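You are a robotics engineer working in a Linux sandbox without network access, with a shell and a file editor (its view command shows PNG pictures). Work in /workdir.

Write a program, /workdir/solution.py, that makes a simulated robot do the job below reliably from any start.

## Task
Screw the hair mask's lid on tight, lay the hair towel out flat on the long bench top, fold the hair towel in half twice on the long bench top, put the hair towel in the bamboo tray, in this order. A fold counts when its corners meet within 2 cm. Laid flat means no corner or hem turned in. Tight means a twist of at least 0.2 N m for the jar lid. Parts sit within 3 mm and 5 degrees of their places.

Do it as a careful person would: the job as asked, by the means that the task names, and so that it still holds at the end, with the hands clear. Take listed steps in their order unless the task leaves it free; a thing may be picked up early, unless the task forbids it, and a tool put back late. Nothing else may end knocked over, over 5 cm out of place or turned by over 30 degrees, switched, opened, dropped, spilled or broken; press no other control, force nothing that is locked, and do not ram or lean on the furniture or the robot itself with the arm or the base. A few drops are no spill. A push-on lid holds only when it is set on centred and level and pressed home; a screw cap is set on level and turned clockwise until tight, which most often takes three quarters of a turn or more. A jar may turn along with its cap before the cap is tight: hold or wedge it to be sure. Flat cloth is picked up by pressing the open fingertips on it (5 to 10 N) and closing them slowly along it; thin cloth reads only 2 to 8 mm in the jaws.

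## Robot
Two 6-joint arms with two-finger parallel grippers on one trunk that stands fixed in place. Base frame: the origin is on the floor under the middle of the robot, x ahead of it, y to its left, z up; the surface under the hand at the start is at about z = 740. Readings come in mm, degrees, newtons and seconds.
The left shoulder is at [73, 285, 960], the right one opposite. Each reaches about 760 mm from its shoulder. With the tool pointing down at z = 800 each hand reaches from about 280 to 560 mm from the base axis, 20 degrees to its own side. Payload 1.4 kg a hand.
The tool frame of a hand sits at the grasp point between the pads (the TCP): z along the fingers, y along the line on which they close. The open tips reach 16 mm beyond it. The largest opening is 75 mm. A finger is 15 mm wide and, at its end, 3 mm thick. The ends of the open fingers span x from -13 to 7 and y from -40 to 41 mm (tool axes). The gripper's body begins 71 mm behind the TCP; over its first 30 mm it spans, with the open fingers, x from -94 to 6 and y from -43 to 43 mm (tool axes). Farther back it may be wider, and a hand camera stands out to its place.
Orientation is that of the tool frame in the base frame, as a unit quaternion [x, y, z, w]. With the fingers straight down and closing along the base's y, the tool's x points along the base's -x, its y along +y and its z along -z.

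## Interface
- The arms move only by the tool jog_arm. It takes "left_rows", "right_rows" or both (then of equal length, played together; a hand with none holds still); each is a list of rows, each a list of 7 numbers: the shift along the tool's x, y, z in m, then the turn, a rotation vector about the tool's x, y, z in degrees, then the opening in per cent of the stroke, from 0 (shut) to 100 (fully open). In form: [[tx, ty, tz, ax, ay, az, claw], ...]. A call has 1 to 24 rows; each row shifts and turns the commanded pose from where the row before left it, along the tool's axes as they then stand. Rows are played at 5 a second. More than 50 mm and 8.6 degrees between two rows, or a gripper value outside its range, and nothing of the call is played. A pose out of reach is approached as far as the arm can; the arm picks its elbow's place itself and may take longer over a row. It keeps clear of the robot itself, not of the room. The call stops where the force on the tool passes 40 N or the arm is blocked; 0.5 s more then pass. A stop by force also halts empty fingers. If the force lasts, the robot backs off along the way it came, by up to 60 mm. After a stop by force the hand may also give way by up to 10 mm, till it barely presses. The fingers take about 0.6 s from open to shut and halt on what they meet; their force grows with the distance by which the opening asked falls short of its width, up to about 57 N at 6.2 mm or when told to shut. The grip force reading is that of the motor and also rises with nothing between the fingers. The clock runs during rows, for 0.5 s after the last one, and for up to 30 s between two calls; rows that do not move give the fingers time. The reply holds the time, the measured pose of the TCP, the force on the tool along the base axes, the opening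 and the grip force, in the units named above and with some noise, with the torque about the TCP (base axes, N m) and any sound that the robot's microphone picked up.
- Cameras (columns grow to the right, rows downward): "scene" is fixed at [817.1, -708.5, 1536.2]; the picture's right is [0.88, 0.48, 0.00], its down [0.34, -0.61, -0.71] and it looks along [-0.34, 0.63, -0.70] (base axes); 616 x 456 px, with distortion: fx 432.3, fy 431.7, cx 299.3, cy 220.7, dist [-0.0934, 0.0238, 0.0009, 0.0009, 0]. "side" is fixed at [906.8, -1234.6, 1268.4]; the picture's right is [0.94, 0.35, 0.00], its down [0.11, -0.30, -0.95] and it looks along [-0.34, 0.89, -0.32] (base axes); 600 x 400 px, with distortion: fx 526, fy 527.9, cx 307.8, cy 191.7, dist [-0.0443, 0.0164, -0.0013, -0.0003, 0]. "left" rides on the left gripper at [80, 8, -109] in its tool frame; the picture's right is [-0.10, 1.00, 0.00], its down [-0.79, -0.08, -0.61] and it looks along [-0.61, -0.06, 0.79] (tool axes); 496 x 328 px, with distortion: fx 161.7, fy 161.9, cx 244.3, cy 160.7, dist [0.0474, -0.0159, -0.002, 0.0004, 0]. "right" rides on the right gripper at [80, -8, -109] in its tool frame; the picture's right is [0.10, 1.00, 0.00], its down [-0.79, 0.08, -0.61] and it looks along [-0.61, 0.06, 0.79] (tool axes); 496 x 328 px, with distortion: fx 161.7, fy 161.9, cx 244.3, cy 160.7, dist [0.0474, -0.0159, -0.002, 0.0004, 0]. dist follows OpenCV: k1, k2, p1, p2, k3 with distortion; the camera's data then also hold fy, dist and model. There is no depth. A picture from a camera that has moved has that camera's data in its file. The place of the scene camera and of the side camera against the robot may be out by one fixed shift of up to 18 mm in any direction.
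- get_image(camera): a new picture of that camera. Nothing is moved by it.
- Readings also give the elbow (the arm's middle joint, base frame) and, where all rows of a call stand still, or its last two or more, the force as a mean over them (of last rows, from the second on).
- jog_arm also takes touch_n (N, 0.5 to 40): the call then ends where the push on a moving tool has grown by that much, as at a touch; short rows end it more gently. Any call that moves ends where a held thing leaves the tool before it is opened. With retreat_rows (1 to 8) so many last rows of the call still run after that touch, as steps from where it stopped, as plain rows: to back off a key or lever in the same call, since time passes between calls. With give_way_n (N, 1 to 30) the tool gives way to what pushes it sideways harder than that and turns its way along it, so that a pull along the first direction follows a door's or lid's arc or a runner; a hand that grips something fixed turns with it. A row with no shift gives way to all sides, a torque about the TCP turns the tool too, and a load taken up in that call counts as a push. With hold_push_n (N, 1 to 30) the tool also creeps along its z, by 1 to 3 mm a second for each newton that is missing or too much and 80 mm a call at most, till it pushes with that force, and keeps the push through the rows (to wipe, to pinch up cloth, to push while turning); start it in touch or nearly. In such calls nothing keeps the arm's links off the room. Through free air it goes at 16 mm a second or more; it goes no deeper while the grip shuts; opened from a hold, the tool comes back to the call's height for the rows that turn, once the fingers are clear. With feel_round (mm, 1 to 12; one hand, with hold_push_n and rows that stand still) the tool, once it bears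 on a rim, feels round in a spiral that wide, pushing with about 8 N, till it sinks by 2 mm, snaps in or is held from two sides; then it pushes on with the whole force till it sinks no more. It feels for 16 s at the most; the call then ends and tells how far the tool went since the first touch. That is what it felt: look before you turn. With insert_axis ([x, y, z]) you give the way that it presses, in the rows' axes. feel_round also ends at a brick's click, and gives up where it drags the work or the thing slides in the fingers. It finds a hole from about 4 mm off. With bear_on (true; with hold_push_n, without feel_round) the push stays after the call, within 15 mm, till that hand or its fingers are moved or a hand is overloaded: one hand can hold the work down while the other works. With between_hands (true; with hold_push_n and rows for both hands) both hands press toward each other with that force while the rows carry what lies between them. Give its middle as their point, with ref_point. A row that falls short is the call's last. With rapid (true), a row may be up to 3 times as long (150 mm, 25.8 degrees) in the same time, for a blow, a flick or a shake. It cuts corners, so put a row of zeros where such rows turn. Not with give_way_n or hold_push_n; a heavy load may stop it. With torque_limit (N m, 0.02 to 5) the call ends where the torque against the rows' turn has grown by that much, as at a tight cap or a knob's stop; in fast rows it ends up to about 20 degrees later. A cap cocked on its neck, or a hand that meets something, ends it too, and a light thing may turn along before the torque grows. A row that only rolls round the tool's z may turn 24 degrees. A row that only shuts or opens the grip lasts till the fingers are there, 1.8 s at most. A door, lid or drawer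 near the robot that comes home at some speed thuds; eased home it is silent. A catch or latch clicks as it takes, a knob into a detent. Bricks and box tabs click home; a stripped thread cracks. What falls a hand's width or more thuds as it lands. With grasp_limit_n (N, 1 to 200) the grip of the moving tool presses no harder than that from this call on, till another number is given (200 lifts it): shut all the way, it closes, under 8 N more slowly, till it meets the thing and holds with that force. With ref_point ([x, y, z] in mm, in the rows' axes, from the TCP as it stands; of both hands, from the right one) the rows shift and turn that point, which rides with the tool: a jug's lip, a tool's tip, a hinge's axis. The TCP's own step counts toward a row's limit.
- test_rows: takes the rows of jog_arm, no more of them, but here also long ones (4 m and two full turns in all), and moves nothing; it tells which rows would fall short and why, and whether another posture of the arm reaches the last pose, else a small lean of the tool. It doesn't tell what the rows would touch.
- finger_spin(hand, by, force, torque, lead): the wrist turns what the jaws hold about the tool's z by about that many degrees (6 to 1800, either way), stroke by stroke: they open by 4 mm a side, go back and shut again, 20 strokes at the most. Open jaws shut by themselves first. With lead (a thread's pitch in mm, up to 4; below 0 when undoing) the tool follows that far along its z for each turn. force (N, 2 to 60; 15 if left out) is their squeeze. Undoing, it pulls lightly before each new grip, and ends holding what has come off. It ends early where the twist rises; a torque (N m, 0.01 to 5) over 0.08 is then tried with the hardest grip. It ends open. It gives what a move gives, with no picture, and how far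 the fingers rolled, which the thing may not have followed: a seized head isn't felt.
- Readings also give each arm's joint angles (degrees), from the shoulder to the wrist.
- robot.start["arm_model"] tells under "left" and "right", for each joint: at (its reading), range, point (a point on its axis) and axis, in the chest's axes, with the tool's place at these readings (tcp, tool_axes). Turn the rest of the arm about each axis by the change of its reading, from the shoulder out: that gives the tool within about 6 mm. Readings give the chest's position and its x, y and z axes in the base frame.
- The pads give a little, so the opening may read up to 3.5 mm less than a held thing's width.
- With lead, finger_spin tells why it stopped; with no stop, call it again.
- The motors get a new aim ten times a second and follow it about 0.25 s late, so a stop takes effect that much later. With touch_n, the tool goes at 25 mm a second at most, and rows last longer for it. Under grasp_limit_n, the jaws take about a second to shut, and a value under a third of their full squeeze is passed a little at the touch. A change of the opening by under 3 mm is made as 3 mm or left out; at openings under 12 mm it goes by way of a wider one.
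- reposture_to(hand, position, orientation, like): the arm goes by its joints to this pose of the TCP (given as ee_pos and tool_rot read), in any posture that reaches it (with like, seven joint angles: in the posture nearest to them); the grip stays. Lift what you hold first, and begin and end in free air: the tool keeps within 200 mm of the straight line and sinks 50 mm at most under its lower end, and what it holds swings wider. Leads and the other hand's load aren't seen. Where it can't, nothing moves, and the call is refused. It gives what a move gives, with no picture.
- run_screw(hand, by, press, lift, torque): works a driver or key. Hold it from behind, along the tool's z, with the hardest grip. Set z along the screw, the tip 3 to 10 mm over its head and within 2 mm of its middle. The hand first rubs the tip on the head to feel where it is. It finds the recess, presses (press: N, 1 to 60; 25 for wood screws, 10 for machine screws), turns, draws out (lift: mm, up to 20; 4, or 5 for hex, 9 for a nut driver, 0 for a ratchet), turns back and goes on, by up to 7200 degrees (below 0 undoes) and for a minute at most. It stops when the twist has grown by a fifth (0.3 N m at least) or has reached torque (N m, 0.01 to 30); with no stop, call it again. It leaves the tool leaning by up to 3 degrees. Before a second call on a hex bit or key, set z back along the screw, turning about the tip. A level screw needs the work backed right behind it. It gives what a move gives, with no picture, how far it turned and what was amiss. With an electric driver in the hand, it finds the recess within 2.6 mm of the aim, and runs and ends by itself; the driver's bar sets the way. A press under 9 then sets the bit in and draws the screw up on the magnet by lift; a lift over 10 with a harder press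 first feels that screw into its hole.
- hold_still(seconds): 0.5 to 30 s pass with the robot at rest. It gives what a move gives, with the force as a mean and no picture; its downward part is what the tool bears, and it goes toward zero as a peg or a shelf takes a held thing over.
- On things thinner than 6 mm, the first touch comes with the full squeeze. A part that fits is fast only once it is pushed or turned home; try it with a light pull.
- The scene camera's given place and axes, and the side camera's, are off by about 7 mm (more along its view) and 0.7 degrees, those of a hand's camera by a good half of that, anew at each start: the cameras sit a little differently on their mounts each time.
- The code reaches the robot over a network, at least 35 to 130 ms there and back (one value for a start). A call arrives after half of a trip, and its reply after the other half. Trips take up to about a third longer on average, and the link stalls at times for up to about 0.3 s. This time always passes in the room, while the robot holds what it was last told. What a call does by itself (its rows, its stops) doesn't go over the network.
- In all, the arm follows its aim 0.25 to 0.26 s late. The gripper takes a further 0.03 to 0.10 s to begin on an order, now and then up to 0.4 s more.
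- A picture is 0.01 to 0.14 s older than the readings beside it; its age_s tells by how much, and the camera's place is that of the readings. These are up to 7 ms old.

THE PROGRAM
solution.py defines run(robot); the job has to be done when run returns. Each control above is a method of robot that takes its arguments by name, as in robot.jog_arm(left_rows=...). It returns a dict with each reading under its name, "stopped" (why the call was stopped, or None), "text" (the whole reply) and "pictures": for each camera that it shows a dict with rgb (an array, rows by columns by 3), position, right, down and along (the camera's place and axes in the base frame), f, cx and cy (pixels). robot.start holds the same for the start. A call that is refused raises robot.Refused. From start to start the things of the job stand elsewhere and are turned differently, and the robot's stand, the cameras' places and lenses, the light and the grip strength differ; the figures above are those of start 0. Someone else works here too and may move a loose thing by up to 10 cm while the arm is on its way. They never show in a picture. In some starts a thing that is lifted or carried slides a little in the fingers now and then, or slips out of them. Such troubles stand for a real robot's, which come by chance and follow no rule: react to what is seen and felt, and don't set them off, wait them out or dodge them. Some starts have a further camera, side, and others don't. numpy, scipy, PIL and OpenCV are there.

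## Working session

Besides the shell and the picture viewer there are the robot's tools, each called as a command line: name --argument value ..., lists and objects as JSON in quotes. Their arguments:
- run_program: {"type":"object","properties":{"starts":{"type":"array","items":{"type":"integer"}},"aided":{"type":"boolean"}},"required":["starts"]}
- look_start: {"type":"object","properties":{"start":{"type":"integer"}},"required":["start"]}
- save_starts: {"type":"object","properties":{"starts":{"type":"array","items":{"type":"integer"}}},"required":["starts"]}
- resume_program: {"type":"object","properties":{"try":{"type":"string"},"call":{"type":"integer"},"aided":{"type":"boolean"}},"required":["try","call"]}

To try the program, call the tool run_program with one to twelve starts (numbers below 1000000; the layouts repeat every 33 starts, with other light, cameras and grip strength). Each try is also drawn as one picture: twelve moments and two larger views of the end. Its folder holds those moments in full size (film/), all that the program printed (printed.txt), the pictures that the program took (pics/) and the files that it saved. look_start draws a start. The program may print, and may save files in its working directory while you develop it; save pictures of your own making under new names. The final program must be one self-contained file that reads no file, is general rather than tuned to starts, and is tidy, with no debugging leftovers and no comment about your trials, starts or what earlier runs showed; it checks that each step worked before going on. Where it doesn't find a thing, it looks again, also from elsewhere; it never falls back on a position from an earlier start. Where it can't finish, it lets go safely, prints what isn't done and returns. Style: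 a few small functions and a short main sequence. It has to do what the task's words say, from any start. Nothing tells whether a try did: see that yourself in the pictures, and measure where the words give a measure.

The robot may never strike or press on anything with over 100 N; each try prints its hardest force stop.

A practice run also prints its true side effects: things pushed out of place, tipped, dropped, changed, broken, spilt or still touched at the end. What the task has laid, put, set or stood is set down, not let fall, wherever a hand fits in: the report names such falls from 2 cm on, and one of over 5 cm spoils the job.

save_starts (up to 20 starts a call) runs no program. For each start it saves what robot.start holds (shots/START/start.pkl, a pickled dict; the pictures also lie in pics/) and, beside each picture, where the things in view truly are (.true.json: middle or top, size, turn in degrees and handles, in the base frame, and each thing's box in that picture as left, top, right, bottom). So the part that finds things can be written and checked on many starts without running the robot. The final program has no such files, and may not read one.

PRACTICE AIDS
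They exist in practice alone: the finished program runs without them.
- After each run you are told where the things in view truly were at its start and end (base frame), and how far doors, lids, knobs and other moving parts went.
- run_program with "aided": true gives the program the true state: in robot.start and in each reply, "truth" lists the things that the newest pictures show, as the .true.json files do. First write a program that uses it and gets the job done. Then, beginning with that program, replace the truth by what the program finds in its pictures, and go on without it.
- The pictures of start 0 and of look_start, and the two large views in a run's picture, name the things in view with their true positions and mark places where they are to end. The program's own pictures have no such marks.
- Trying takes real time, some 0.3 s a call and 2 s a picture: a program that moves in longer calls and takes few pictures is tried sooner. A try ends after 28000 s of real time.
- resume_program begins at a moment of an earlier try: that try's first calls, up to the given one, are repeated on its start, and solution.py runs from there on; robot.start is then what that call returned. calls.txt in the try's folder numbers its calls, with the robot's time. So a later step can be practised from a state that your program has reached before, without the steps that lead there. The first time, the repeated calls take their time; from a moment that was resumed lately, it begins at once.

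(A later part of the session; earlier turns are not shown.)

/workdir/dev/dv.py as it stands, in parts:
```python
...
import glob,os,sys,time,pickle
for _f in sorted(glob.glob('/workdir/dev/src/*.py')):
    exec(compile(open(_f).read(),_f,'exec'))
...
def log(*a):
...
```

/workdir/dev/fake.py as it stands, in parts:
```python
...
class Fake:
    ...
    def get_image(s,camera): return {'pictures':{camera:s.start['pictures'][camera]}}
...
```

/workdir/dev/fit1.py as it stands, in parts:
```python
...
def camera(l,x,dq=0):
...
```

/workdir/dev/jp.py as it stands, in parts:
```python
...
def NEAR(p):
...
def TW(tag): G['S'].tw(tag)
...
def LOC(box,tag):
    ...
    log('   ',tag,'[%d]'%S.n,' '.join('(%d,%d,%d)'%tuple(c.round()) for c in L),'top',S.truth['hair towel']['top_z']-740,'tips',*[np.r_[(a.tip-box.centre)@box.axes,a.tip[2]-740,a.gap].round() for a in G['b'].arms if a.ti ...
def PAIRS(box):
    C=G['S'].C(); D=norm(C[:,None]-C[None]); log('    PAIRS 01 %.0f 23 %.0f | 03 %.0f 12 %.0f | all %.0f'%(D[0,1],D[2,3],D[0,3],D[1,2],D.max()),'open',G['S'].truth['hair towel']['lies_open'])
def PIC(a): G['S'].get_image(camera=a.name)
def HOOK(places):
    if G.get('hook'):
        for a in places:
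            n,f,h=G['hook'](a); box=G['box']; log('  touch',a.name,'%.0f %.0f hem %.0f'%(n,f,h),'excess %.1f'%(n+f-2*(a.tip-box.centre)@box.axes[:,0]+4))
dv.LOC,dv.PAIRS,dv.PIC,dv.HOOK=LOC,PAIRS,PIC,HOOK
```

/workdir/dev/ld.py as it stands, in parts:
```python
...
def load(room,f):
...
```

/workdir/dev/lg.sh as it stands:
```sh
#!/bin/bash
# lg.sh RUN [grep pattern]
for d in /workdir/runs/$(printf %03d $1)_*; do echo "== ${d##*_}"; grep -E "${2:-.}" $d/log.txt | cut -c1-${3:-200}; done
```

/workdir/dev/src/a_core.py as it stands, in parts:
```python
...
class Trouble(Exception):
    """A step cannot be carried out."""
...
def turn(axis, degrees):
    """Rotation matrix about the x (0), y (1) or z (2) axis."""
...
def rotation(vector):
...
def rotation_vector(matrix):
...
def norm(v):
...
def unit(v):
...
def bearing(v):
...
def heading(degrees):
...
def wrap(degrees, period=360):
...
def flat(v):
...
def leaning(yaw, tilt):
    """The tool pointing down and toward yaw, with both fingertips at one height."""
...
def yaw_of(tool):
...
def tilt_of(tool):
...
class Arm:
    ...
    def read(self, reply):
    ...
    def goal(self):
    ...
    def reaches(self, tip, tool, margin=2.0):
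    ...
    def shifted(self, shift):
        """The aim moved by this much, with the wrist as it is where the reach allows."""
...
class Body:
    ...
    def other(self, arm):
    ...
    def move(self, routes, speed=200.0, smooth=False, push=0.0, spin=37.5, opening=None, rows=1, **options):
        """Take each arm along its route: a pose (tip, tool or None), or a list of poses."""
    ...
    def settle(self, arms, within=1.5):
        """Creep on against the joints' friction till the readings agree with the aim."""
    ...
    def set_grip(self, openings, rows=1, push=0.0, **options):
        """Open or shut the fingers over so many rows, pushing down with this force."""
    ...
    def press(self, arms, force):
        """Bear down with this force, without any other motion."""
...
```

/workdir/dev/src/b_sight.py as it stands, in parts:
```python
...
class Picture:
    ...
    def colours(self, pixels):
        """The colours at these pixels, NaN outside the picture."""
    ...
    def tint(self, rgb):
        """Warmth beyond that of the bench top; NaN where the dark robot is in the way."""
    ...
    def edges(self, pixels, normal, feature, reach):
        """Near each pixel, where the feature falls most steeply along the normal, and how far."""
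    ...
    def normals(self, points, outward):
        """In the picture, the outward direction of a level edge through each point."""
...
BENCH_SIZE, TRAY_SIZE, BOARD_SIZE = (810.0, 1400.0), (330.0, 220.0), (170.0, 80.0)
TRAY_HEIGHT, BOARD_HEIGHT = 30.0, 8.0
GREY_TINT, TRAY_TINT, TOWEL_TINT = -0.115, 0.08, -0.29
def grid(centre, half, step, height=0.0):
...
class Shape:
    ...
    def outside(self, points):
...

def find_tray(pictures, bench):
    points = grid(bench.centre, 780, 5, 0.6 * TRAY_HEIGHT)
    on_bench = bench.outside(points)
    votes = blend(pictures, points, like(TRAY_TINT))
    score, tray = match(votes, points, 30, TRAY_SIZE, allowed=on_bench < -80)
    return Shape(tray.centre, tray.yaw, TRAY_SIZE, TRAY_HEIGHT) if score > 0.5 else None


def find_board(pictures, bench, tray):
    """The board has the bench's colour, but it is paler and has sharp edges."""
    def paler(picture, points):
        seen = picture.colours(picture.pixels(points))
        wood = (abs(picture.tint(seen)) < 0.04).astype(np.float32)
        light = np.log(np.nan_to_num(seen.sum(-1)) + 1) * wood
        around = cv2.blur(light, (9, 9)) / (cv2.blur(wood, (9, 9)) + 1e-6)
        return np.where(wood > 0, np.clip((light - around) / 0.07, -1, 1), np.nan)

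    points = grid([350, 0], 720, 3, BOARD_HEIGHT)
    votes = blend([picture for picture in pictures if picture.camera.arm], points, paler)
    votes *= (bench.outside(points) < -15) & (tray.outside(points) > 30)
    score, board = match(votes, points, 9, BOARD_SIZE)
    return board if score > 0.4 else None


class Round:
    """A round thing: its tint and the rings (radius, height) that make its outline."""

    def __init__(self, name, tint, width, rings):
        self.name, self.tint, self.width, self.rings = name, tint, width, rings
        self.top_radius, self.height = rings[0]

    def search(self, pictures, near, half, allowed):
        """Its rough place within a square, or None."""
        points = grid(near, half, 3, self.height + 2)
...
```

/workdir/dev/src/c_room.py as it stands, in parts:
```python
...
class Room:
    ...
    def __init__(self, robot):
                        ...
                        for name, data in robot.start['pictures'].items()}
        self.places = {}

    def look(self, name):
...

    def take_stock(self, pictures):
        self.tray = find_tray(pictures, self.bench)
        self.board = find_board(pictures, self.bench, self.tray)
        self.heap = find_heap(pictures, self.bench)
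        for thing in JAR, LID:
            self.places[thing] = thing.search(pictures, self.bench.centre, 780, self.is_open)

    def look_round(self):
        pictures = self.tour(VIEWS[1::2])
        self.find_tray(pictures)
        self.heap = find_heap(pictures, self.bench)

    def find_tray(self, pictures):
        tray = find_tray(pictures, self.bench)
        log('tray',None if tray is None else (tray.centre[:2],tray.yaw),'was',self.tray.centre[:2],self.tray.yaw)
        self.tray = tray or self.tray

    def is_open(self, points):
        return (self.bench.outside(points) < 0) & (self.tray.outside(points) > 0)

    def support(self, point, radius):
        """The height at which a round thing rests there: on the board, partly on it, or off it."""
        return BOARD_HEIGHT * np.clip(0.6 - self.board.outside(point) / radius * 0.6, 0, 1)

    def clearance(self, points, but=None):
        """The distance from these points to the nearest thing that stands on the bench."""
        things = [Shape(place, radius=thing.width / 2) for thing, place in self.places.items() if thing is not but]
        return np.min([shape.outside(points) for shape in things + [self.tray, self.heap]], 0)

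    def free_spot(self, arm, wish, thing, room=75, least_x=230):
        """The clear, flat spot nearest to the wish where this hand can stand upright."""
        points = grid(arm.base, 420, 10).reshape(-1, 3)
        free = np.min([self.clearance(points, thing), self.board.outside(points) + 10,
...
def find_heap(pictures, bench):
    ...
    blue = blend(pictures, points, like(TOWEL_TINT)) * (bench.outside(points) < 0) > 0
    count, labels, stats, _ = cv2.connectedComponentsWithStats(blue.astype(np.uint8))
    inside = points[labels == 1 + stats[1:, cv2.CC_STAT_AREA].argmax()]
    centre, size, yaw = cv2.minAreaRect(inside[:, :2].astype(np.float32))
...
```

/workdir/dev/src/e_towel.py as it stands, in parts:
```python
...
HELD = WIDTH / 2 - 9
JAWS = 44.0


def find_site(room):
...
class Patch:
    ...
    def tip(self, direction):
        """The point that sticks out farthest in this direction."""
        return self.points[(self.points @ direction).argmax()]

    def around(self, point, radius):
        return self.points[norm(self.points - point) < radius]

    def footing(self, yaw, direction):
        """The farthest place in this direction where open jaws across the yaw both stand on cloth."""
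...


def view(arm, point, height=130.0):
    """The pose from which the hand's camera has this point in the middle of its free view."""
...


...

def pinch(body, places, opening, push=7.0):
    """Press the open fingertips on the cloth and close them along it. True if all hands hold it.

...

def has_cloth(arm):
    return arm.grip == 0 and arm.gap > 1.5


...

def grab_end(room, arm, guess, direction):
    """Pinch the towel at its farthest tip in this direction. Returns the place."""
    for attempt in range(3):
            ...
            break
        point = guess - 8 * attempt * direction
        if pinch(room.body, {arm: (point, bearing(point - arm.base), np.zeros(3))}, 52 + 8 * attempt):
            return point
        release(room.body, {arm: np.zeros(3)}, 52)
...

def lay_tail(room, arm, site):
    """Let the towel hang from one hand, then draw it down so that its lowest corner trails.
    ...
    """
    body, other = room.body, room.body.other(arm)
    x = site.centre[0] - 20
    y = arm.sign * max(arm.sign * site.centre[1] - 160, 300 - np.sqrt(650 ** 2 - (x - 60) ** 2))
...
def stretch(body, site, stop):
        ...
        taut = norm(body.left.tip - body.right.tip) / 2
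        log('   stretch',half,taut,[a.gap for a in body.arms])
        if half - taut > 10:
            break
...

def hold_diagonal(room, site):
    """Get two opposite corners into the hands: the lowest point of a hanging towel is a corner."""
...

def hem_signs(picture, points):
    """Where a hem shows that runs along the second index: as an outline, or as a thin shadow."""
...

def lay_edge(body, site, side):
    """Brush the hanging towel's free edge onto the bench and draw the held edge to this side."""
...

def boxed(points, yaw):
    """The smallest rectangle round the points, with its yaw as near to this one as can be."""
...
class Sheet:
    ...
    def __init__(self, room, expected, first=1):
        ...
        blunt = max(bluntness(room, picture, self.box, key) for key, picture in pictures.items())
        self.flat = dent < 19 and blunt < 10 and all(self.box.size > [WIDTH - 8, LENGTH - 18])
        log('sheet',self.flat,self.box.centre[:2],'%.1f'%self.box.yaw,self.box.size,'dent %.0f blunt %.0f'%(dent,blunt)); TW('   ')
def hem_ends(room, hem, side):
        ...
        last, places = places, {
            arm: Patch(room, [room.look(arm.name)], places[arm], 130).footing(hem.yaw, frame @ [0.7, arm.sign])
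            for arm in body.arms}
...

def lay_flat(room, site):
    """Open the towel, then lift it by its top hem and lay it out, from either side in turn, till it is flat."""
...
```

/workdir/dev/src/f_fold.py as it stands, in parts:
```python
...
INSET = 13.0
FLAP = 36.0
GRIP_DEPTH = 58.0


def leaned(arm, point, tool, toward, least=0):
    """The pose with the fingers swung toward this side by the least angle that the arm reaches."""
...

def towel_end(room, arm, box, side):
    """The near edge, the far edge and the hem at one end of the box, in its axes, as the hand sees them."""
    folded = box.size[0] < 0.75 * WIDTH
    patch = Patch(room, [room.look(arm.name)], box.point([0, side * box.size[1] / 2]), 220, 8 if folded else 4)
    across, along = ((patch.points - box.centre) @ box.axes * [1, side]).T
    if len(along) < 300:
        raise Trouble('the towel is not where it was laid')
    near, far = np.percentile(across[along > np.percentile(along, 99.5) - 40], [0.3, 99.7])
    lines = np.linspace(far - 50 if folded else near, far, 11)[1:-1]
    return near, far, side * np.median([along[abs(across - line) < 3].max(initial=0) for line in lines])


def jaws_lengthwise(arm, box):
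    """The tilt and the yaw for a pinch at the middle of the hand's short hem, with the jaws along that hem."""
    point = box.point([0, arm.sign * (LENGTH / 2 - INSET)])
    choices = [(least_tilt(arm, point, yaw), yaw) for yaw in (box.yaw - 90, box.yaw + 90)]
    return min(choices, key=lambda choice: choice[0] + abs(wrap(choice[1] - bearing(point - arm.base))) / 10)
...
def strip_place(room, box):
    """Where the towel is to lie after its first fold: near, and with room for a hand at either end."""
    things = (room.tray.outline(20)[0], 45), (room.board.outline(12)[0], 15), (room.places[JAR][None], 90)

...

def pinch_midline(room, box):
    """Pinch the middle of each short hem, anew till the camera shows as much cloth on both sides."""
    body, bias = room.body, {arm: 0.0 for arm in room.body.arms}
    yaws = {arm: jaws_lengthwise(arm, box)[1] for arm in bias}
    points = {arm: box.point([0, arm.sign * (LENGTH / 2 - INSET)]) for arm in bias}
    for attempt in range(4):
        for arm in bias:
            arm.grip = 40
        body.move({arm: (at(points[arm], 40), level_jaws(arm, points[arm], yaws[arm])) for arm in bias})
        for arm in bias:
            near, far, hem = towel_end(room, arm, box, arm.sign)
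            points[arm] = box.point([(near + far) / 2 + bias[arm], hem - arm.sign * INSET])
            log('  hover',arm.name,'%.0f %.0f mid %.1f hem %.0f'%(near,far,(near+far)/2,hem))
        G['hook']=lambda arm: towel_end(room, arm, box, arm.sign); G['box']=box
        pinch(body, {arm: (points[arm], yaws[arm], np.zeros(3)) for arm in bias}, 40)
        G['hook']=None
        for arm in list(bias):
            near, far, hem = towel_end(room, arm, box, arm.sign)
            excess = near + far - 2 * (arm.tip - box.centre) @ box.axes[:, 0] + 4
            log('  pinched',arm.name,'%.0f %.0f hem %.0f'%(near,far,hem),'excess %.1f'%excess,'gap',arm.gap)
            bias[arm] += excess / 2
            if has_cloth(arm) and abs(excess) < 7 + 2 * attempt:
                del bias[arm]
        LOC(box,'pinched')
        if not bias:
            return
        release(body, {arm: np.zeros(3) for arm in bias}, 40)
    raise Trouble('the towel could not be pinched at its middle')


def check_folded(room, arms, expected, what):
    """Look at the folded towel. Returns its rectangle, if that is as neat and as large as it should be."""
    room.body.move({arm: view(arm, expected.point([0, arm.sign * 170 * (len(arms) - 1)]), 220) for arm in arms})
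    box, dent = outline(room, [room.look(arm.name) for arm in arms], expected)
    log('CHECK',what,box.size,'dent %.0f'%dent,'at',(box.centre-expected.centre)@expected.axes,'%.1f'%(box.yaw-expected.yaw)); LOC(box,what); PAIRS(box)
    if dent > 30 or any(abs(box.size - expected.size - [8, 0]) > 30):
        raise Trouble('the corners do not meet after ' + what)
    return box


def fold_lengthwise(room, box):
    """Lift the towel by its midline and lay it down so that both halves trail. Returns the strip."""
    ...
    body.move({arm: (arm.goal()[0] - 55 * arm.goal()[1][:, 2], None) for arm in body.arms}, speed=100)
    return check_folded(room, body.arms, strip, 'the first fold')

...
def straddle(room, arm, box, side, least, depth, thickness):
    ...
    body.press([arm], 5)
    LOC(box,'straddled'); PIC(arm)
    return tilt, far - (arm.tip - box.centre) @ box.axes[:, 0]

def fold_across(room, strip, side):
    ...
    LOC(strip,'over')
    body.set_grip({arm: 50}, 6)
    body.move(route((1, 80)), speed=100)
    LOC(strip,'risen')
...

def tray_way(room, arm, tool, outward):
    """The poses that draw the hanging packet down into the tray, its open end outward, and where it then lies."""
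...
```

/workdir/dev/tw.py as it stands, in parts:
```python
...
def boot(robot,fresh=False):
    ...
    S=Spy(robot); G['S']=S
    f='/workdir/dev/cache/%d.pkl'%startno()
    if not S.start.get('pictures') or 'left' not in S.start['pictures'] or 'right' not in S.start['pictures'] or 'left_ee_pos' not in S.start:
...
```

View /tmp/a.png

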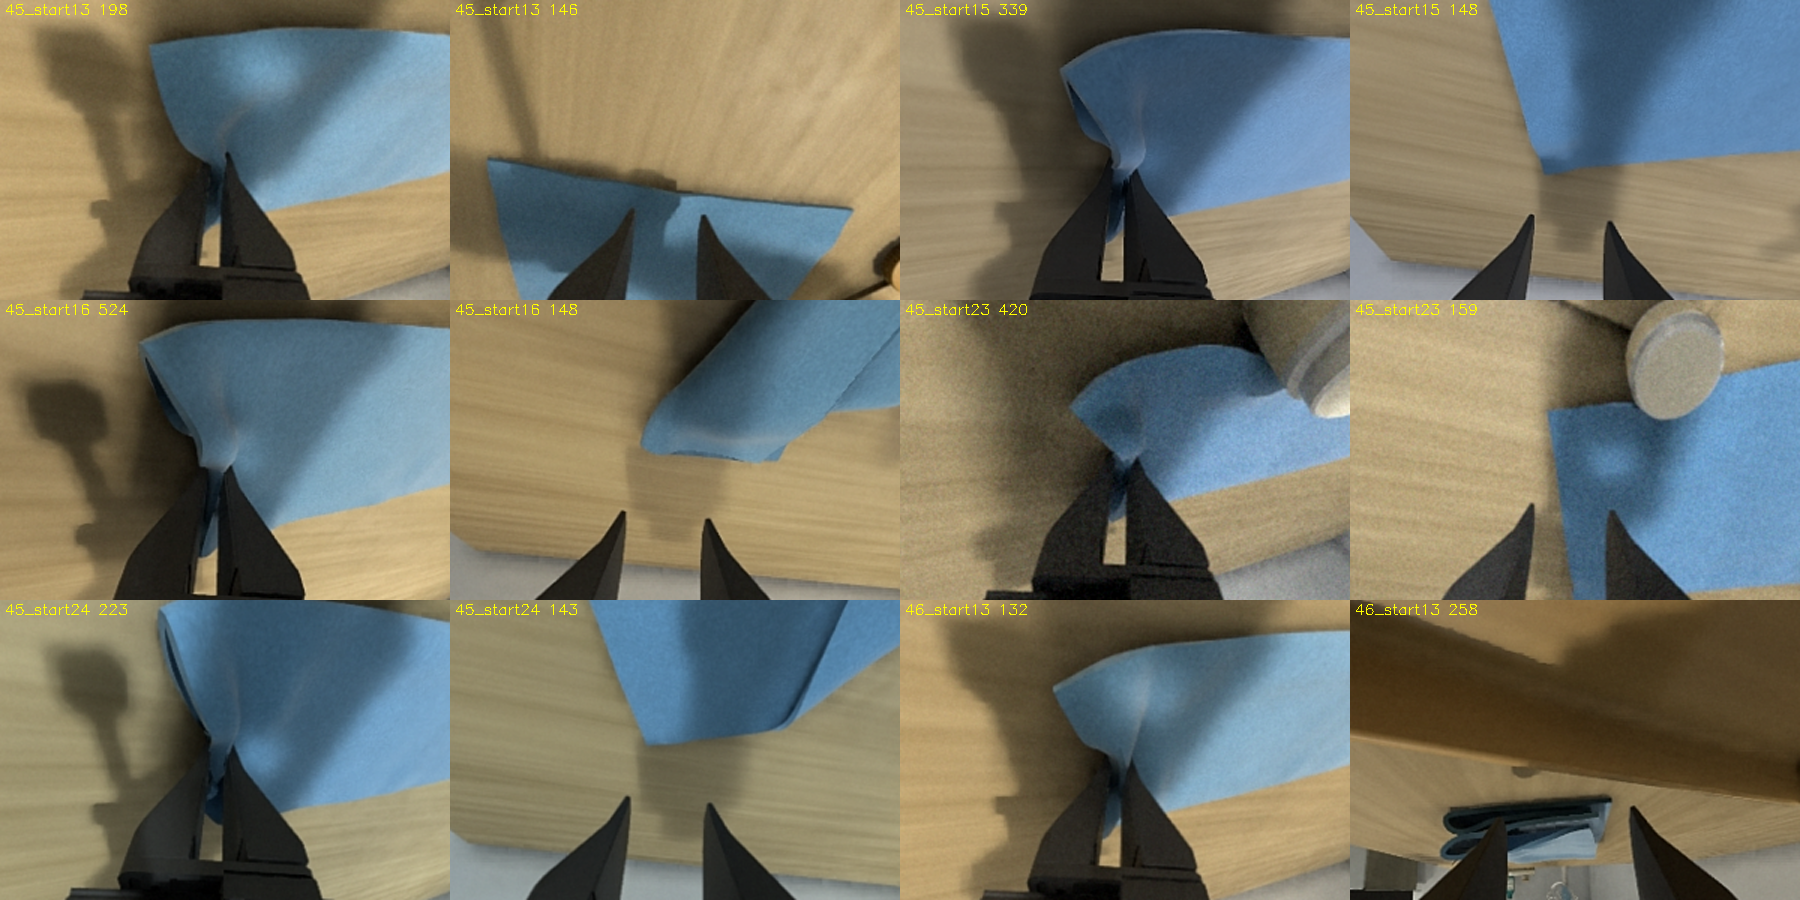

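```bash
cd /workdir; cp -r dev/src dev/src_v45; python - <<'E'
def sub(p,a,b,cnt=1):
    s=open(p).read(); assert a in s,(p,a[:50]); open(p,'w').write(s.replace(a,b) if cnt==0 else s.replace(a,b,cnt))
def between(p,a,z,b):
    s=open(p).read(); i=s.index(a); j=s.index(z,i) if z else len(s); open(p,'w').write(s[:i]+b+s[j:])
B,C,D,E,F,G=['dev/src/'+n for n in('b_sight.py','c_room.py','d_jar.py','e_towel.py','f_fold.py','g_main.py')]

# ---- tray fit
between(B,'def find_tray(','def find_board','''def find_tray(pictures, bench):
    points = grid(bench.centre, 780, 5, 0.6 * TRAY_HEIGHT)
    votes = blend(pictures, points, like(TRAY_TINT))
    score, rough = match(votes, points, 30, TRAY_SIZE, allowed=bench.outside(points) < -80)
    return measure_tray(pictures, rough) if score > 0.5 else None


def measure_tray(pictures, rough):
    """The tray by its outline in the hands' pictures, or None if that is not near the rough place."""
    def moved(x):
        return Shape(rough.centre[:2] + x[:2], rough.yaw + x[2], TRAY_SIZE, TRAY_HEIGHT)

    def misfit(x):
        points = moved(x).outline(25)[0]
        return np.concatenate([x / 30] + [((picture.pixels(points - drop) - pixels) * normal).sum(1)[good]
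                                          for picture, drop, pixels, normal, good in found])

    x = np.zeros(3)
    for reach in (14, 8, 4):
        (points, outward), found = moved(x).outline(25), []
        for picture in (picture for picture in pictures if picture.camera.arm):
            drop = (((picture.place - points) * outward).sum(1) > 0)[:, None] * TRAY_HEIGHT * UP
            normal = picture.normals(points - drop, outward)
            pixels, fall = picture.edges(picture.pixels(points - drop), normal, picture.tint, reach)
            inner, outer = (picture.tint(picture.colours(pixels + k * normal)) for k in (-2.5, 2.5))
            good = (fall > 0.015) & (inner > TRAY_TINT / 2) & (abs(outer) < TRAY_TINT / 2)
            found.append((picture, drop, pixels, normal, good))
        x = least_squares(misfit, x, loss='soft_l1').x
    seen = sum(good.reshape(4, -1).sum(1) for *_, good in found)
    return moved(x) if min(seen[0] + seen[2], seen[1] + seen[3]) >= 10 else None


''')

# ---- towel
between(E,'    def footing(','def view(','''    def footing(self, arm, yaw, direction):
        """The farthest place in this direction where the arm's open jaws, across the yaw, both stand on cloth."""
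        jaws = Shape([0, 0], yaw, (18, JAWS + 10)).outside(grid([0, 0], 36, 2)) < 0
        places = self.grid[cv2.filter2D(self.mask * 1.0, -1, jaws / jaws.sum()) > 0.97]
        places = places[norm((places - arm.base)[:, :2]) < REACH]
        if not len(places):
            raise Trouble('the towel is not where it was laid')
        return places[(places @ direction).argmax()]


''')
sub(E,"JAWS = 44.0\n","JAWS = 44.0\nREACH = 650.0\n")
sub(E,".footing(hem.yaw, frame",".footing(arm, hem.yaw, frame")
between(E,'def pinch(','def has_cloth','''def over(arm, place, height, share=0):
    """The pose for a pinch at a place: (point, yaw, drift). The drift is the hand's way while it closes."""
    point, _, drift = place
    tool = level_jaws(arm, *place)
    return at(point + share * drift, height + 8 * np.sin(np.radians(tilt_of(tool)))), tool


def touch(body, places, opening):
    """Press the open fingertips on the cloth."""
    for arm in places:
        arm.grip = opening
    body.move({arm: [over(arm, place, 40), over(arm, place, 14)] for arm, place in places.items()}, speed=130)
    body.settle(places, 2.5)
    body.move({arm: over(arm, place, 4) for arm, place in places.items()}, speed=25, push=PINCH_PUSH)


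def gather(body, places):
    """Close the pressing fingertips along the cloth. True if all hands hold it."""
    body.move({arm: over(arm, place, 4, 1) for arm, place in places.items()}, push=PINCH_PUSH, opening=0, rows=8)
    body.press(places, PINCH_PUSH)
    log('pinch',[(a.name,a.gap,round(tilt_of(a.tool))) for a in places])
    return all(map(has_cloth, places))


def pinch(body, places, opening):
    touch(body, places, opening)
    return gather(body, places)


''')
sub(E,"REACH = 650.0\n","REACH = 650.0\nPINCH_PUSH = 7.0\n")
sub(E,"    return arm.grip == 0 and arm.gap > 1.5\n","    return arm.grip == 0 and 1.5 < arm.gap < 30\n")
sub(E,'''def grab_end(room, arm, guess, direction):
    """Pinch the towel at its farthest tip in this direction. Returns the place."""''','''def grab_end(room, arm, guess, direction, inset=0):
    """Pinch the towel at its farthest tip in this direction, or this much farther in."""''')
sub(E,"point = guess - 8 * attempt * direction","point = guess - (inset + 8 * attempt) * direction")
sub(E,"52 + 8 * attempt):\n            return point","52 + 8 * attempt):\n            return")
sub(E,"def lay_tail(room, arm, site):","def lay_tail(room, arm):")
sub(E,"    body, other = room.body, room.body.other(arm)\n    x = site","    body, site, other = room.body, room.site, room.body.other(arm)\n    x = site")
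sub(E,'''        """The point that sticks out farthest in this direction."""
''','''        """The point that sticks out farthest in this direction."""
        if not len(self.points):
            raise Trouble('the towel is not where it was laid')
''')
between(E,'def hold_diagonal','def hem_signs','''def clear_line(room, half, x):
    """The site, moved along its length till hands that let go at x, half out from its middle, miss the tray."""
    site = room.site
    side = np.sign((room.tray.centre - site.centre) @ site.axes[:, 1])
    shift = next((s for s in range(0, 60, 5) if room.tray.outside(site.point([x, side * (half + JAWS - s)])) > 22), 60)
    if shift: log('   clear shift',shift)
    return Shape(site.point([0, -side * shift]), site.yaw)


def hold_diagonal(room, folded):
    """Get two opposite corners into the hands: the lowest point of a hanging towel is a corner.

    A folded towel is first taken well inside its edges, where only its top layer is caught.
    """
    body = room.body
    way = unit(flat(body.left.base - room.heap.centre))
    tip = room.heap.centre + 120 * way
    for hanging in range(5):
        holder = min(body.arms, key=lambda arm: norm(tip - arm.base))
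        taker = body.other(holder)
        body.move({taker: parked(taker)})
        grab_end(room, holder, tip - 30 * way, way, 25 * (folded and not hanging))
        tip, way = lay_tail(room, holder), heading(90 * taker.sign)
        log('tip',tip[:2],NEAR(tip),'apart %.0f'%norm(flat(tip - holder.tip)))
        if hanging and norm(flat(tip - holder.tip)) > 400:
            return grab_end(room, taker, tip - 30 * way, way)
        body.set_grip({holder: 56}, 3)
        body.move({holder: holder.shifted(80 * UP)})
    raise Trouble('the towel does not hang open')


def lay_flaps(room):
    """Stretch the diagonal and lay it down, with the two other corners trailing outward."""
    body = room.body
    half = stretch(body, room.site, (100, 290, 35))
    TW('diagonal')
    line = clear_line(room, half, -108)
    body.move(both(body, line, half, (140, 215, 30), (-10, 80, 15), (-108, 14, 5)), smooth=True, speed=160)
    release(body, {arm: np.zeros(3) for arm in body.arms}, 52)
    TW('flaps')


''')
between(E,'def lay_edge','def boxed','''def lay_edge(room, side):
    """Brush the hanging towel's free edge onto the bench and draw the held edge to this side."""
    body = room.body
    half = min(stretch(body, room.site, (-150 * side, 300, 5)), LENGTH / 2)
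    TW('edge')
    line = clear_line(room, half, side * HELD)
    stops = (-150, 262, 5), (-140, 225, 5), (-45, 125, 5), (65, 40, 5), (HELD, 9, 5)
    body.move(both(body, line, half, *[(side * x, *rest) for x, *rest in stops]), smooth=True, speed=160)
    release(body, {arm: line.axes[:, 1] * arm.sign * JAWS / 2 for arm in body.arms}, JAWS)
    TW('released')


''')
sub(E,"dent < 19 and blunt < 10 and","dent < 28 and blunt < 10 and")
between(E,'def lay_flat(',None,'''def lay_flat(room, folded):
    """Open the towel, then lift it by its top hem and lay it out, from either side in turn, till it is flat."""
    hold_diagonal(room, folded)
    lay_flaps(room)
    side = 1
    for _ in range(9):
        sheet = Sheet(room, room.site, -side)
        if sheet.flat:
            return sheet.box
        score, hem = find_hem(sheet.pictures, room.site, side)
        log('hem %.2f'%score,hem.yaw-room.site.yaw)
        if score < 0.6:
            break
        if take_hem(room, hem, side):
            lay_edge(room, side)
            side = -side
        else:
            release(room.body, {arm: -inward(arm, hem) for arm in room.body.arms}, JAWS)
    raise Trouble('the towel does not come to lie flat')
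''')
sub(E,"        log('   stretch',half,taut,[a.gap for a in body.arms])\n","")

# ---- folds
between(F,'def towel_end','def jaws_lengthwise','''def towel_end(room, arm, box, side):
    """The near edge, the far edge and the hem at one end of the box, in its axes, as the hand sees them."""
    folded = box.size[0] < 0.75 * WIDTH
    patch = Patch(room, [room.look(arm.name)], box.point([0, side * box.size[1] / 2]), 220, 8 if folded else 4)
    across, along = ((patch.points - box.centre) @ box.axes * [1, side]).T
    if len(along) < 300:
        raise Trouble('the towel is not where it was laid')
    near, far = np.percentile(across[along > np.percentile(along, 99.5) - 40], [0.3, 99.7])
    lines = np.linspace(far - 50 if folded else near, far, 11)[1:-1]
    hem = np.median([along[abs(across - line) < 3].max(initial=0) for line in lines])
    if folded:
        far = across[abs(along - hem + 15) < 10].max(initial=far - 20)
    return near, far, side * hem


''')
between(F,'def pinch_midline','def fold_lengthwise','''def pinch_midline(room, box):
    """Pinch the middle of each short hem. The fingers close once the camera shows as much cloth on both sides."""
    body, ahead, still = room.body, box.axes[:, 0], np.zeros(3)
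    places = {arm: (box.point([0, arm.sign * (LENGTH / 2 - INSET)]), jaws_lengthwise(arm, box)[1], still)
              for arm in body.arms}
    for arm in body.arms:
        arm.grip = 40
    body.move({arm: over(arm, place, 40) for arm, place in places.items()})
    for arm in body.arms:
        near, far, hem = towel_end(room, arm, box, arm.sign)
        places[arm] = box.point([(near + far) / 2 + 5, hem - arm.sign * INSET]), *places[arm][1:]
    astray = list(body.arms)
    for attempt in range(4):
        touch(body, {arm: places[arm] for arm in astray}, 40)
        for arm in list(astray):
            near, far, hem = towel_end(room, arm, box, arm.sign)
            miss = (near + far) / 2 + 1.5 - (arm.tip - box.centre) @ ahead
            log('  touch',arm.name,'%.0f %.0f hem %.0f'%(near,far,hem),'miss %.1f'%miss)
            if abs(miss) < 2.5 + attempt:
                astray.remove(arm)
            else:
                places[arm] = places[arm][0] + np.clip(miss, -10, 10) * ahead, *places[arm][1:]
        if not astray:
            return gather(body, places)
        body.move({arm: arm.shifted(20 * UP) for arm in astray})
    return False


def check_strip(room, strip):
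    """Look at both ends of the strip. Returns where it lies, if it is no wider than a neat fold."""
    body, corners = room.body, []
    body.move({arm: view(arm, strip.point([0, arm.sign * (LENGTH / 2 - 30)]), 150) for arm in body.arms})
    for arm in body.arms:
        near, far, hem = towel_end(room, arm, strip, arm.sign)
        log('  strip end',arm.name,'%.0f %.0f hem %.0f width %.0f'%(near,far,hem,far-near))
        if not -12 < far - near - STRIP_WIDTH < 11 + room.slack:
            LOC(strip,'the first fold'); PAIRS(strip)
            raise Trouble('the corners do not meet after the first fold')
        corners.append(strip.point([far - WIDTH / 4, hem]))
    LOC(strip,'the first fold'); PAIRS(strip)
    return Shape(np.mean(corners, 0), bearing(corners[0] - corners[1]) - 90, strip.size)


def check_packet(room, picture, expected, when):
    """The rectangle of the towel folded twice, if its layers lie on one another."""
    box, dent = outline(room, [picture], expected)
    log('CHECK',when,box.size,'dent %.0f'%dent,'at',(box.centre-expected.centre)@expected.axes,'%.1f'%(box.yaw-expected.yaw)); LOC(expected,when); PAIRS(box)
    if dent > 35 or any(box.size > PACKET + room.slack) or any(box.size < PACKET - 40):
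        raise Trouble('the corners do not meet ' + when)
    return box


''')
sub(F,"GRIP_DEPTH = 58.0\n","GRIP_DEPTH = 58.0\nSTRIP_WIDTH = 139.0\nPACKET = np.array([156.0, 244.0])\n")
sub(F,"    pinch_midline(room, box)\n    half","    if not pinch_midline(room, box):\n        raise Trouble('the towel could not be pinched at its middle')\n    LOC(box,'pinched')\n    half")
sub(F,"    return check_folded(room, body.arms, strip, 'the first fold')","    return check_strip(room, strip)")
sub(F,"    LOC(box,'straddled'); PIC(arm)\n","    LOC(box,'straddled')\n")
between(F,"    body.set_grip({arm: 50}, 6)\n    body.move(route((1, 80))","def tray_way",'''    start = start + RELEASE_DRIFT * along
    body.move(route((1, 24)), opening=50, rows=7)
    body.move(route((1, 80)), speed=100)
    LOC(strip,'risen')
    expected = Shape(strip.point([far - WIDTH / 4, hem - side * LENGTH / 4]), strip.yaw, (WIDTH / 2, LENGTH / 2))
    body.move({arm: view(arm, expected.centre, 200)})
    return check_packet(room, room.look(arm.name), expected, 'after the second fold')


''')
sub(F,"FLAP = 36.0\n","FLAP = 36.0\nRELEASE_DRIFT = 28.0\n")
between(F,"def tray_way",None,'''def within_roll(arm, point, tool):
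    """The tool turned about the upright, as far as is needed for the wrist's roll at this point."""
    roll = wrap(yaw_of(tool) - bearing(point - arm.base))
    return turn(2, np.clip(roll, -105, 105) - roll) @ tool


def tray_way(room, arm, tool, outward):
    """The poses that draw the hanging packet down into the tray, its open end outward, and where it then lies."""
    tray, choices = room.tray, []
    axis = bearing(tray.centre - arm.base) + wrap(tray.yaw - bearing(tray.centre - arm.base), 180)
    stops = (-124, 235), (-124, 187), (-69, 160), (1, 95), (41, 36), (56, 20), (83, 20), (83, 110)
    for turned, shift in itertools.product(range(-12, 13, 4), range(-20, 21, 10)):
        ahead = heading(axis + turned)
        held = turn(2, axis + turned - bearing(outward)) @ tool
        centre = tray.centre + shift * heading(axis)
        points = [at(centre + x * ahead, height) for x, height in stops]
        try:
            poses = [leaned(arm, point, within_roll(arm, point, held), ahead) for point in points]
        except Trouble:
            continue
        cost = (abs(turned) + abs(shift) / 3 + max(240 - norm(flat(points[0] - arm.base)), 0)
                + norm(rotation_vector(poses[-2][1] @ held.T)) / 2)
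        choices.append((cost, poses, Shape(centre, axis + turned - 90, (WIDTH / 2, LENGTH / 2))))
    if not choices:
        raise Trouble('the tray is out of reach')
    return min(choices, key=lambda choice: choice[0])[1:]


def put_in_tray(room, packet, side):
    """Lift the packet by its open end and lay it in the tray."""
    body, outward = room.body, side * packet.axes[:, 1]
    arm = min(body.arms, key=lambda arm: norm(room.tray.centre - arm.base))
    body.move({body.other(arm): parked(body.other(arm)), arm: view(arm, room.tray.centre, 220)})
    room.follow_tray(room.look(arm.name))
    straddle(room, arm, packet, side, 0, 62, 10)
    start, tool = arm.goal()
    carry(body, {arm: [leaned(arm, at(start - back * outward, height), tool, unit(flat(start - arm.base)))
                       for back, height in ((2, 30), (16, 120), (36, 235))]})
    LOC(packet,'up')
    carry(body, {arm: tray_way(room, arm, tool, outward)[0][0]})
    room.follow_tray(room.look(arm.name))
    poses, place = tray_way(room, arm, tool, outward)
    LOC(place,'above')
    carry(body, {arm: poses[:-2]}, 100)
    body.settle([arm])
    LOC(place,'over')
    body.move({arm: poses[-2]}, opening=70, rows=8)
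    body.move({arm: [poses[-1], view(arm, place.centre, 200)]}, speed=120)
    picture = room.look(arm.name)
    room.follow_tray(picture)
    if room.tray.outside(check_packet(room, picture, place, 'in the tray').outline(8)[0]).max() > 0:
        raise Trouble('the towel hangs over the rim of the tray')
''')
sub(F,"room.places[JAR][None], 90)","room.places[JAR][None], 90)")

# ---- room
between(C,"    def take_stock","    def is_open",'''    def take_stock(self, pictures):
        """Find the things in these pictures, and in more of them if one is missing."""
        for views in VIEWS[::-2], VIEWS, None:
            self.tray = find_tray(pictures, self.bench)
            if self.tray:
                self.board, self.heap = find_board(pictures, self.bench, self.tray), find_heap(pictures, self.bench)
                for thing in self.places:
                    self.places[thing] = thing.search(pictures, self.bench.centre, 780, self.is_open)
                if all(found is not None for found in (self.board, self.heap, *self.places.values())):
                    return
            log('stock incomplete',self.tray,self.board,self.heap,self.places)
            if views:
                pictures = self.tour(views)
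        raise Trouble('not all things can be found on the bench')

    def find_towel(self):
        """Look over the bench for the towel, and for the tray."""
        for views in VIEWS[1::2], VIEWS:
            pictures = self.tour(views)
            self.tray, self.heap = find_tray(pictures, self.bench) or self.tray, find_heap(pictures, self.bench)
            log('tray err',TRAYERR(self.tray))
            if self.heap:
                return
        raise Trouble('the towel is not on the bench')

    def follow_tray(self, picture):
        """Take the tray's place from this picture, where it shows well enough."""
        tray = measure_tray([picture], self.tray) or find_tray([picture], self.bench)
        log('tray err',TRAYERR(tray),'was',TRAYERR(self.tray))
        self.tray = tray or self.tray

''')
sub(C,"        self.places = {}\n","        self.places = {JAR: None, LID: None}\n        self.bench = self.tray = self.board = self.heap = self.site = None\n        self.slack = 0\n")
sub(C,'''    count, labels, stats, _ = cv2.connectedComponentsWithStats(blue.astype(np.uint8))
''','''    _, labels, stats, _ = cv2.connectedComponentsWithStats(blue.astype(np.uint8))
    if stats[1:, cv2.CC_STAT_AREA].max(initial=0) < 150:
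        return None
''')
s=open('dev/jp.py').read()
s=s[:s.index('def PAIRS')]+'''def PAIRS(box):
    C=G['S'].C()[:,:2]; D=norm(C[:,None]-C[None]); log('    PAIRS 01 %.0f 23 %.0f | 03 %.0f 12 %.0f | all %.0f'%(D[0,1],D[2,3],D[0,3],D[1,2],D.max()),'open',G['S'].truth['hair towel']['lies_open'])
def PIC(a): G['S'].get_image(camera=a.name)
def TRAYERR(t):
    T=G['S'].truth.get('bamboo tray')
    return None if t is None or T is None else np.r_[(t.centre-T['centre'])[:2],wrap(t.yaw-T['yaw'],90)]
dv.LOC,dv.PAIRS,dv.PIC,dv.TRAYERR=LOC,PAIRS,PIC,TRAYERR
'''
open('dev/jp.py','w').write(s)
E
cat > solution.py <<'E'
import sys; sys.path.insert(0,'/workdir/dev')
from tw import *
@guard
def run(S,room,b):
    G['b']=b; room.places={JAR:np.array([250,-560,740.])}; room.slack=30; box=strip_box(S); box=Shape(box.centre,box.yaw,(131,436)); LOC(box,'start')
    box=check_strip(room,box)
    p=fold_across(room,box,1)
    put_in_tray(room,p,1)
E
python -c "
import sys; sys.path.insert(0,'dev'); import tw"
```

```text
(no output)
```

resume_program --try "runs/039_start13" --call 114 --aided true

```text
start 13: the program ran to its end; ended at 247 s after 56 calls; force stops 0; side effects: none; picture: runs/047_start13/film.png
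truly, at the start (base frame, mm): hair mask jar middle [363.0, -487.0, 768.0], turned 156.0 degrees; jar lid middle [368.0, -353.0, 753.0], turned -7.0 degrees; hair towel middle [632.0, -355.0, 760.0], its own corners [[559.0, -262.0, 743.0], [686.0, -261.0, 743.0], [757.0, -326.0, 752.0], [597.0, -461.0, 750.0]], 28% lying open; long bench top top [635.0, 135.0, 740.0], turned -90.0 degrees; towel basket top [472.0, 290.0, 745.0], turned -104.0 degrees; jar board middle [343.0, -277.0, 744.0], turned -111.0 degrees; bamboo tray middle [472.0, 290.0, 755.0], turned -104.0 degrees
truly, at the end (base frame, mm): hair mask jar middle [363.0, -487.0, 768.0], turned 156.0 degrees; jar lid middle [368.0, -354.0, 753.0], turned -7.0 degrees; hair towel middle [478.0, 298.0, 758.0], its own corners [[565.0, 213.0, 748.0], [575.0, 227.0, 752.0], [578.0, 223.0, 757.0], [567.0, 236.0, 767.0]], 26% lying open; long bench top top [635.0, 135.0, 740.0], turned -90.0 degrees; towel basket top [472.0, 290.0, 745.0], turned -104.0 degrees; bamboo tray middle [472.0, 290.0, 755.0], turned -104.0 degrees; jar board middle [343.0, -277.0, 744.0], turned -111.0 degrees
```

```bash
cd /workdir; dev/lg.sh 47 . 170
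```

```text
== start13
    start [4] (70,219,3) (54,214,9) (65,-215,9) (59,-218,5) top 22.0 tips [  1.  -9. 123.  21.]
  strip end left -71 61 hem 213 width 132
  strip end right -64 70 hem -217 width 134
    the first fold [7] (70,219,3) (54,214,9) (65,-215,9) (59,-218,5) top 22.0 tips [  3. 178. 155.  22.] [   9. -191.  152.   21.]
    PAIRS 01 17 23 7 | 03 437 12 429 | all 437 open 0.51
  end right -67 68 hem -216
    down [13] (75,219,3) (59,215,9) (61,-214,9) (53,-217,5) top 22.0 tips [  -2. -200.    5.   60.]
    straddled [17] (77,201,3) (59,197,9) (42,-216,32) (42,-208,10) top 42.0 tips [   3. -192.    6.    7.]
  dest -59 74 hem 204 inside 65 tilt 8
    up [19] (77,201,3) (59,197,9) (55,42,158) (52,40,135) top 160.0 tips [  9.  52. 131.   6.]
    over [24] (84,201,3) (68,198,9) (52,160,53) (49,152,33) top 56.0 tips [  9. 168.  25.   6.]
    risen [26] (86,203,3) (69,201,8) (68,208,14) (57,189,21) top 48.0 tips [  7. 198.  79.  50.]
CHECK after the second fold [146.  233.4] dent 17 at [ 7.  10.2] -4.1
    after the second fold [28] (77,108,3) (60,106,8) (60,113,14) (49,94,21) top 48.0 tips
    PAIRS 01 17 23 22 | 03 31 12 7 | all 31 open 0.26
tray err [-9.5  4.3 -0. ] was [-1.7 10.2  0. ]
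  end left -81 51 hem 97
  end left -80 52 hem 98
    down [40] (63,102,3) (46,99,8) (45,106,14) (35,86,26) top 45.0 tips [-11.  78.   4.  74.]
    straddled [44] (50,81,4) (41,71,18) (43,71,26) (28,72,53) top 55.0 tips [-12.  49.  12.  12.]
    up [45] (57,39,224) (45,32,239) (47,34,247) (31,34,274) top 274.0 tips [ -7.  12. 235.  12.]
tray err [-4.1 11.3 -1.4] was [-9.5  4.3 -0. ]
    above [48] (57,-87,235) (51,-102,247) (59,-110,260) (37,-121,278) top 278.0 tips [  11. -128.  235.   11.]
    over [53] (46,99,18) (42,83,32) (50,77,47) (26,72,68) top 68.0 tips [-1. 59. 22. 11.]
tray err [-8.5  5.9  0.3] was [-4.1 11.3 -1.4]
CHECK in the tray [149.1 231.9] dent 12 at [-4. 10.] 7.3
    in the tray [56] (59,117,8) (43,123,12) (46,127,17) (37,113,27) top 49.0 tips [ -2.   2. 200.  70.]
    PAIRS 01 17 23 17 | 03 23 12 5 | all 23 open 0.26
```

```bash
cd /workdir; cat dev/t_reach.py
```

```text
"""reach of the folds and the carry on every layout, on the kinematic stand-in with ideal sight"""
from t_site import *; from fake import Fake; import dv,pickle,traceback
for n in 'log LOC PAIRS PIC HOOK TW'.split(): setattr(dv,n,lambda *a:None)
dv.G={}
sites=pickle.load(open('/workdir/dev/cache/sites.pkl','rb'))
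st=pickle.load(open('/workdir/shots/13/start.pkl','rb'))
dv.towel_end=lambda room,arm,box,side:(-box.size[0]/2-2*(arm.grip==0),box.size[0]/2-2*(arm.grip==0),side*box.size[1]/2)
dv.outline=lambda room,p,e:(e,0)
dv.hem_ends=lambda room,hem,side:{a:hem.centre+hem.axes*[side,1]@[-9,191*a.sign] for a in room.body.arms}
want=list(map(int,sys.argv[2:])); dx=float(sys.argv[1])
for k,r in rooms():
    if want and k not in want: continue
    F=Fake(st); F.hold=4; r.body=b=Body(F); r.look=lambda n:None; r.find_tray=lambda p:None; r.robot=F
    c,y=sites[k]; box=Shape(c+dx*heading(y),y,(WIDTH,LENGTH)); out=[]; rec=[]
    play=b.play
    def spy(paths,**o):
        for a,p in paths.items(): rec.extend((a,q) for q,g in p)
        return play(paths,**o)
    b.play=spy
    dv.log=lambda *a: out.append('draw %d'%a[1]) if a[0]=='draw nearer' else out.append(a[2]) if a[0].startswith('  dest') else None
    try:
        b.move({a:view(a,box.point([0,170*a.sign]),170) for a in b.arms}); rec.clear()
        s=fold_lengthwise(r,box); out.append('yaw %d'%(s.yaw-box.yaw)); out.append('strip %s tray %.0f board %.0f'%(((s.centre-box.centre)@box.axes).round(),s.outside(r.tray.outline(20)[0]).min(),s.outside(r.board.outline(20)[0]).min()))
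        p=fold_across(r,s,1); n=len(rec)
        tw=dv.tray_way
        def t2(*a):
            P,pl=tw(*a); out.append('turned %.0f shift %.0f r0 %.0f x0 %.0f lean %.0f roll %.0f'%(wrap(pl.yaw+90-r.tray.yaw,180),(pl.centre-r.tray.centre)@pl.axes[:,1],norm(flat(P[0][0]-b.left.base)),P[0][0][0],np.degrees(np.arcsin(P[-2][1][:,2]@pl.axes[:,1])),inverse(b.left.base,*P[0])[5])); return P,pl
        dv.tray_way=t2
        try: put_in_tray(r,p,1)
        finally: dv.tray_way=tw
        out.append('leeway %.1f t %.0f'%(min(a.leeway(q) for a,q in rec),F.t))
    except Trouble as e: out.append('TROUBLE %s in %s'%(e,[f.name for f in traceback.extract_tb(e.__traceback__)][1:3]))
    print(k,*out,flush=True)
```

```bash
cd /workdir; cat dev/t_site.py | head -30; cat > dev/t_lean.py <<'E'
from t_site import *; import dv,pickle
sites=pickle.load(open('/workdir/dev/cache/sites.pkl','rb'))
def tipped(yaw,tilt,toward,lean): return rotation(lean*np.cross(UP,toward))@leaning(yaw,tilt)
P,Rl=float(sys.argv[1]),float(sys.argv[2])
for k,r in rooms():
    c,y=sites[k]; box=Shape(c,y,(WIDTH,LENGTH)); s=strip_place(r,box); al=s.axes[:,1]; L,R=r.body.arms; out=[]
    for arm in (R,L):
      for drag in range(0,241,20):
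        st=s.point([WIDTH/4-GRIP_DEPTH,-185])
        t=next((t for t in range(0,41,2) if all(arm.reaches(at(st+u*al,h),tipped(s.yaw,t,al,l)) for u,h,l in ((0,5,-P),(0,5,-5),(-drag,40,-P),(190-drag,150,0),(370-drag,26,Rl)))),None)
        if t is not None:
            lt=least_tilt(L,s.point([5,200-drag]),s.yaw)
            if not out or t<=tmin-8: out.append('%s D%d t%d left %s'%(arm.name[0],drag,t,lt)); tmin=t
    print(k,s.centre[:2],'%.0f'%s.yaw,'|',' | '.join(out[:4]))
E
OMP_NUM_THREADS=1 python dev/t_lean.py 40 60
```

```text
import sys; sys.path.insert(0,'/workdir/dev')
from dv import *; import json
class B:
    arms=[Arm("left"),Arm("right")]; left,right=arms
    other=staticmethod(lambda a: B.left if a is B.right else B.right)
def rooms():
  for s in range(33):
    T={}
    for k in (s,s+33):
      for f in glob.glob('/workdir/shots/%d/**/*.true.json'%k,recursive=True):
        for t in (lambda d:d if isinstance(d,list) else d['things'])(json.load(open(f))): T[t['name']]=t
    if 'bamboo tray' not in T: T['bamboo tray']=dict(centre=T['towel basket']['top'],yaw=T['towel basket']['yaw']) if 'towel basket' in T else None
    if not T['bamboo tray']: continue
    r=Room.__new__(Room); r.body=B
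    r.bench=Shape(T['long bench top']['top'],T['long bench top']['yaw']+90,BENCH_SIZE)
    r.tray=Shape(T['bamboo tray']['centre'],T['bamboo tray']['yaw']+90,TRAY_SIZE); r.board=Shape(T['jar board']['centre'],T['jar board']['yaw'],BOARD_SIZE)
    c=np.array(T['hair towel']['corners'])[:,:2]; ce,sz,yw=cv2.minAreaRect(c.astype(np.float32)); r.heap=Shape(ce,yw,sz); r.places={}
    r.places[JAR]=r.free_spot(B.arms[1],[180,-600],JAR,55)
    yield s,r
if __name__=='__main__':
  for s,r in rooms():
    S=find_site(r); hem=S.outline(11)[0]
    print(s,S.centre[:2],S.yaw,'tray %.0f board %.0f jar %.0f'%(r.tray.outside(hem).min(),r.board.outside(hem).min(),norm(hem-r.places[JAR]).min()),r.places[JAR][:2],'far',np.array([norm((S.point([116,195*a.sign])-a.base)[:2]) for a in B.arms]).round(),'near',np.array([norm((S.point([-116,195*a.sign])-a.base)[:2]) for a in B.arms]).round())
0 [449.7 -92.4] 10 | r D80 t40 left 0 | r D120 t32 left 0 | r D180 t24 left 15
1 [ 449.7 -113.4] 10 | r D60 t40 left 0 | r D100 t32 left 0 | r D160 t24 left 14
2 [500.1 -47.6] 15 | r D120 t38 left 2
3 [ 467.3 -217.8] 15 | r D0 t26 left 0
4 [ 448.3 -227.6] 10 | r D0 t30 left 0 | r D40 t22 left 7
5 [470.7 -78.4] 15 | r D80 t38 left 0 | r D140 t28 left 4
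6 [ 466.3 -176.8] 15 | r D0 t32 left 0
7 [ 479.3 -150.8] 20 | r D0 t32 left 0
8 [ 430.2 -135.1] 5 | r D60 t40 left 0 | r D120 t30 left 5 | r D160 t22 left 15
9 [ 496.5 -197.6] 15 | r D0 t30 left 0
10 [413.  314.6] 0 | l D0 t30 left 0 | l D40 t22 left 0
11 [ 465.2 -124. ] 15 | r D20 t40 left 0 | r D60 t32 left 0
12 [ 475.3 -165.8] 15 | r D0 t36 left 0 | r D40 t28 left 0
13 [ 480.9 -147.2] 15 | r D0 t40 left 0 | r D40 t32 left 0
14 [454.3 -74.8] 10 | r D100 t40 left 0 | r D140 t32 left 1
15 [ 450.7 -126.2] 10 | r D60 t38 left 0 | r D100 t30 left 0
16 [ 464.5 -142.9] 15 | r D0 t40 left 0 | r D40 t32 left 0
17 [ 411.4 -214.3] 0 | r D20 t40 left 0 | r D60 t32 left 7 | r D100 t24 left 16
18 [ 417.1 -266.9] 0 | r D0 t32 left 6 | r D60 t22 left 21
19 [ 456.2 -121.2] 10 | r D60 t38 left 0 | r D120 t28 left 6
20 [484.7 -99.4] 20 | r D20 t38 left 0
21 [465.2 -89. ] 15 | r D60 t40 left 0 | r D100 t32 left 0
22 [ 430.1 -237.2] 5 | r D0 t32 left 0 | r D60 t22 left 14
23 [447.3 -88.8] 10 | r D80 t40 left 0 | r D140 t30 left 2
24 [ 451.2 -166. ] 10 | r D0 t40 left 0 | r D60 t30 left 0
25 [ 428.7 -176.4] 5 | r D20 t40 left 0 | r D80 t30 left 4 | r D120 t22 left 14
26 [ 434.5 -102.6] 5 | r D100 t40 left 0 | r D140 t32 left 3 | r D200 t22 left 19
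27 [ 410.3 -211.9] 0 | r D20 t40 left 0 | r D60 t32 left 6 | r D100 t24 left 16
28 [ 445.9 -119.2] 10 | r D60 t38 left 0 | r D120 t28 left 3
29 [ 432.1 -171.8] 5 | r D40 t38 left 0 | r D80 t30 left 4 | r D140 t20 left 20
30 [ 464.7 -223.8] 15 | r D0 t24 left 0
31 [465.2 -82. ] 15 | r D60 t40 left 0 | r D120 t30 left 0
32 [ 449.7 -127.4] 10 | r D40 t40 left 0 | r D100 t30 left 0
```

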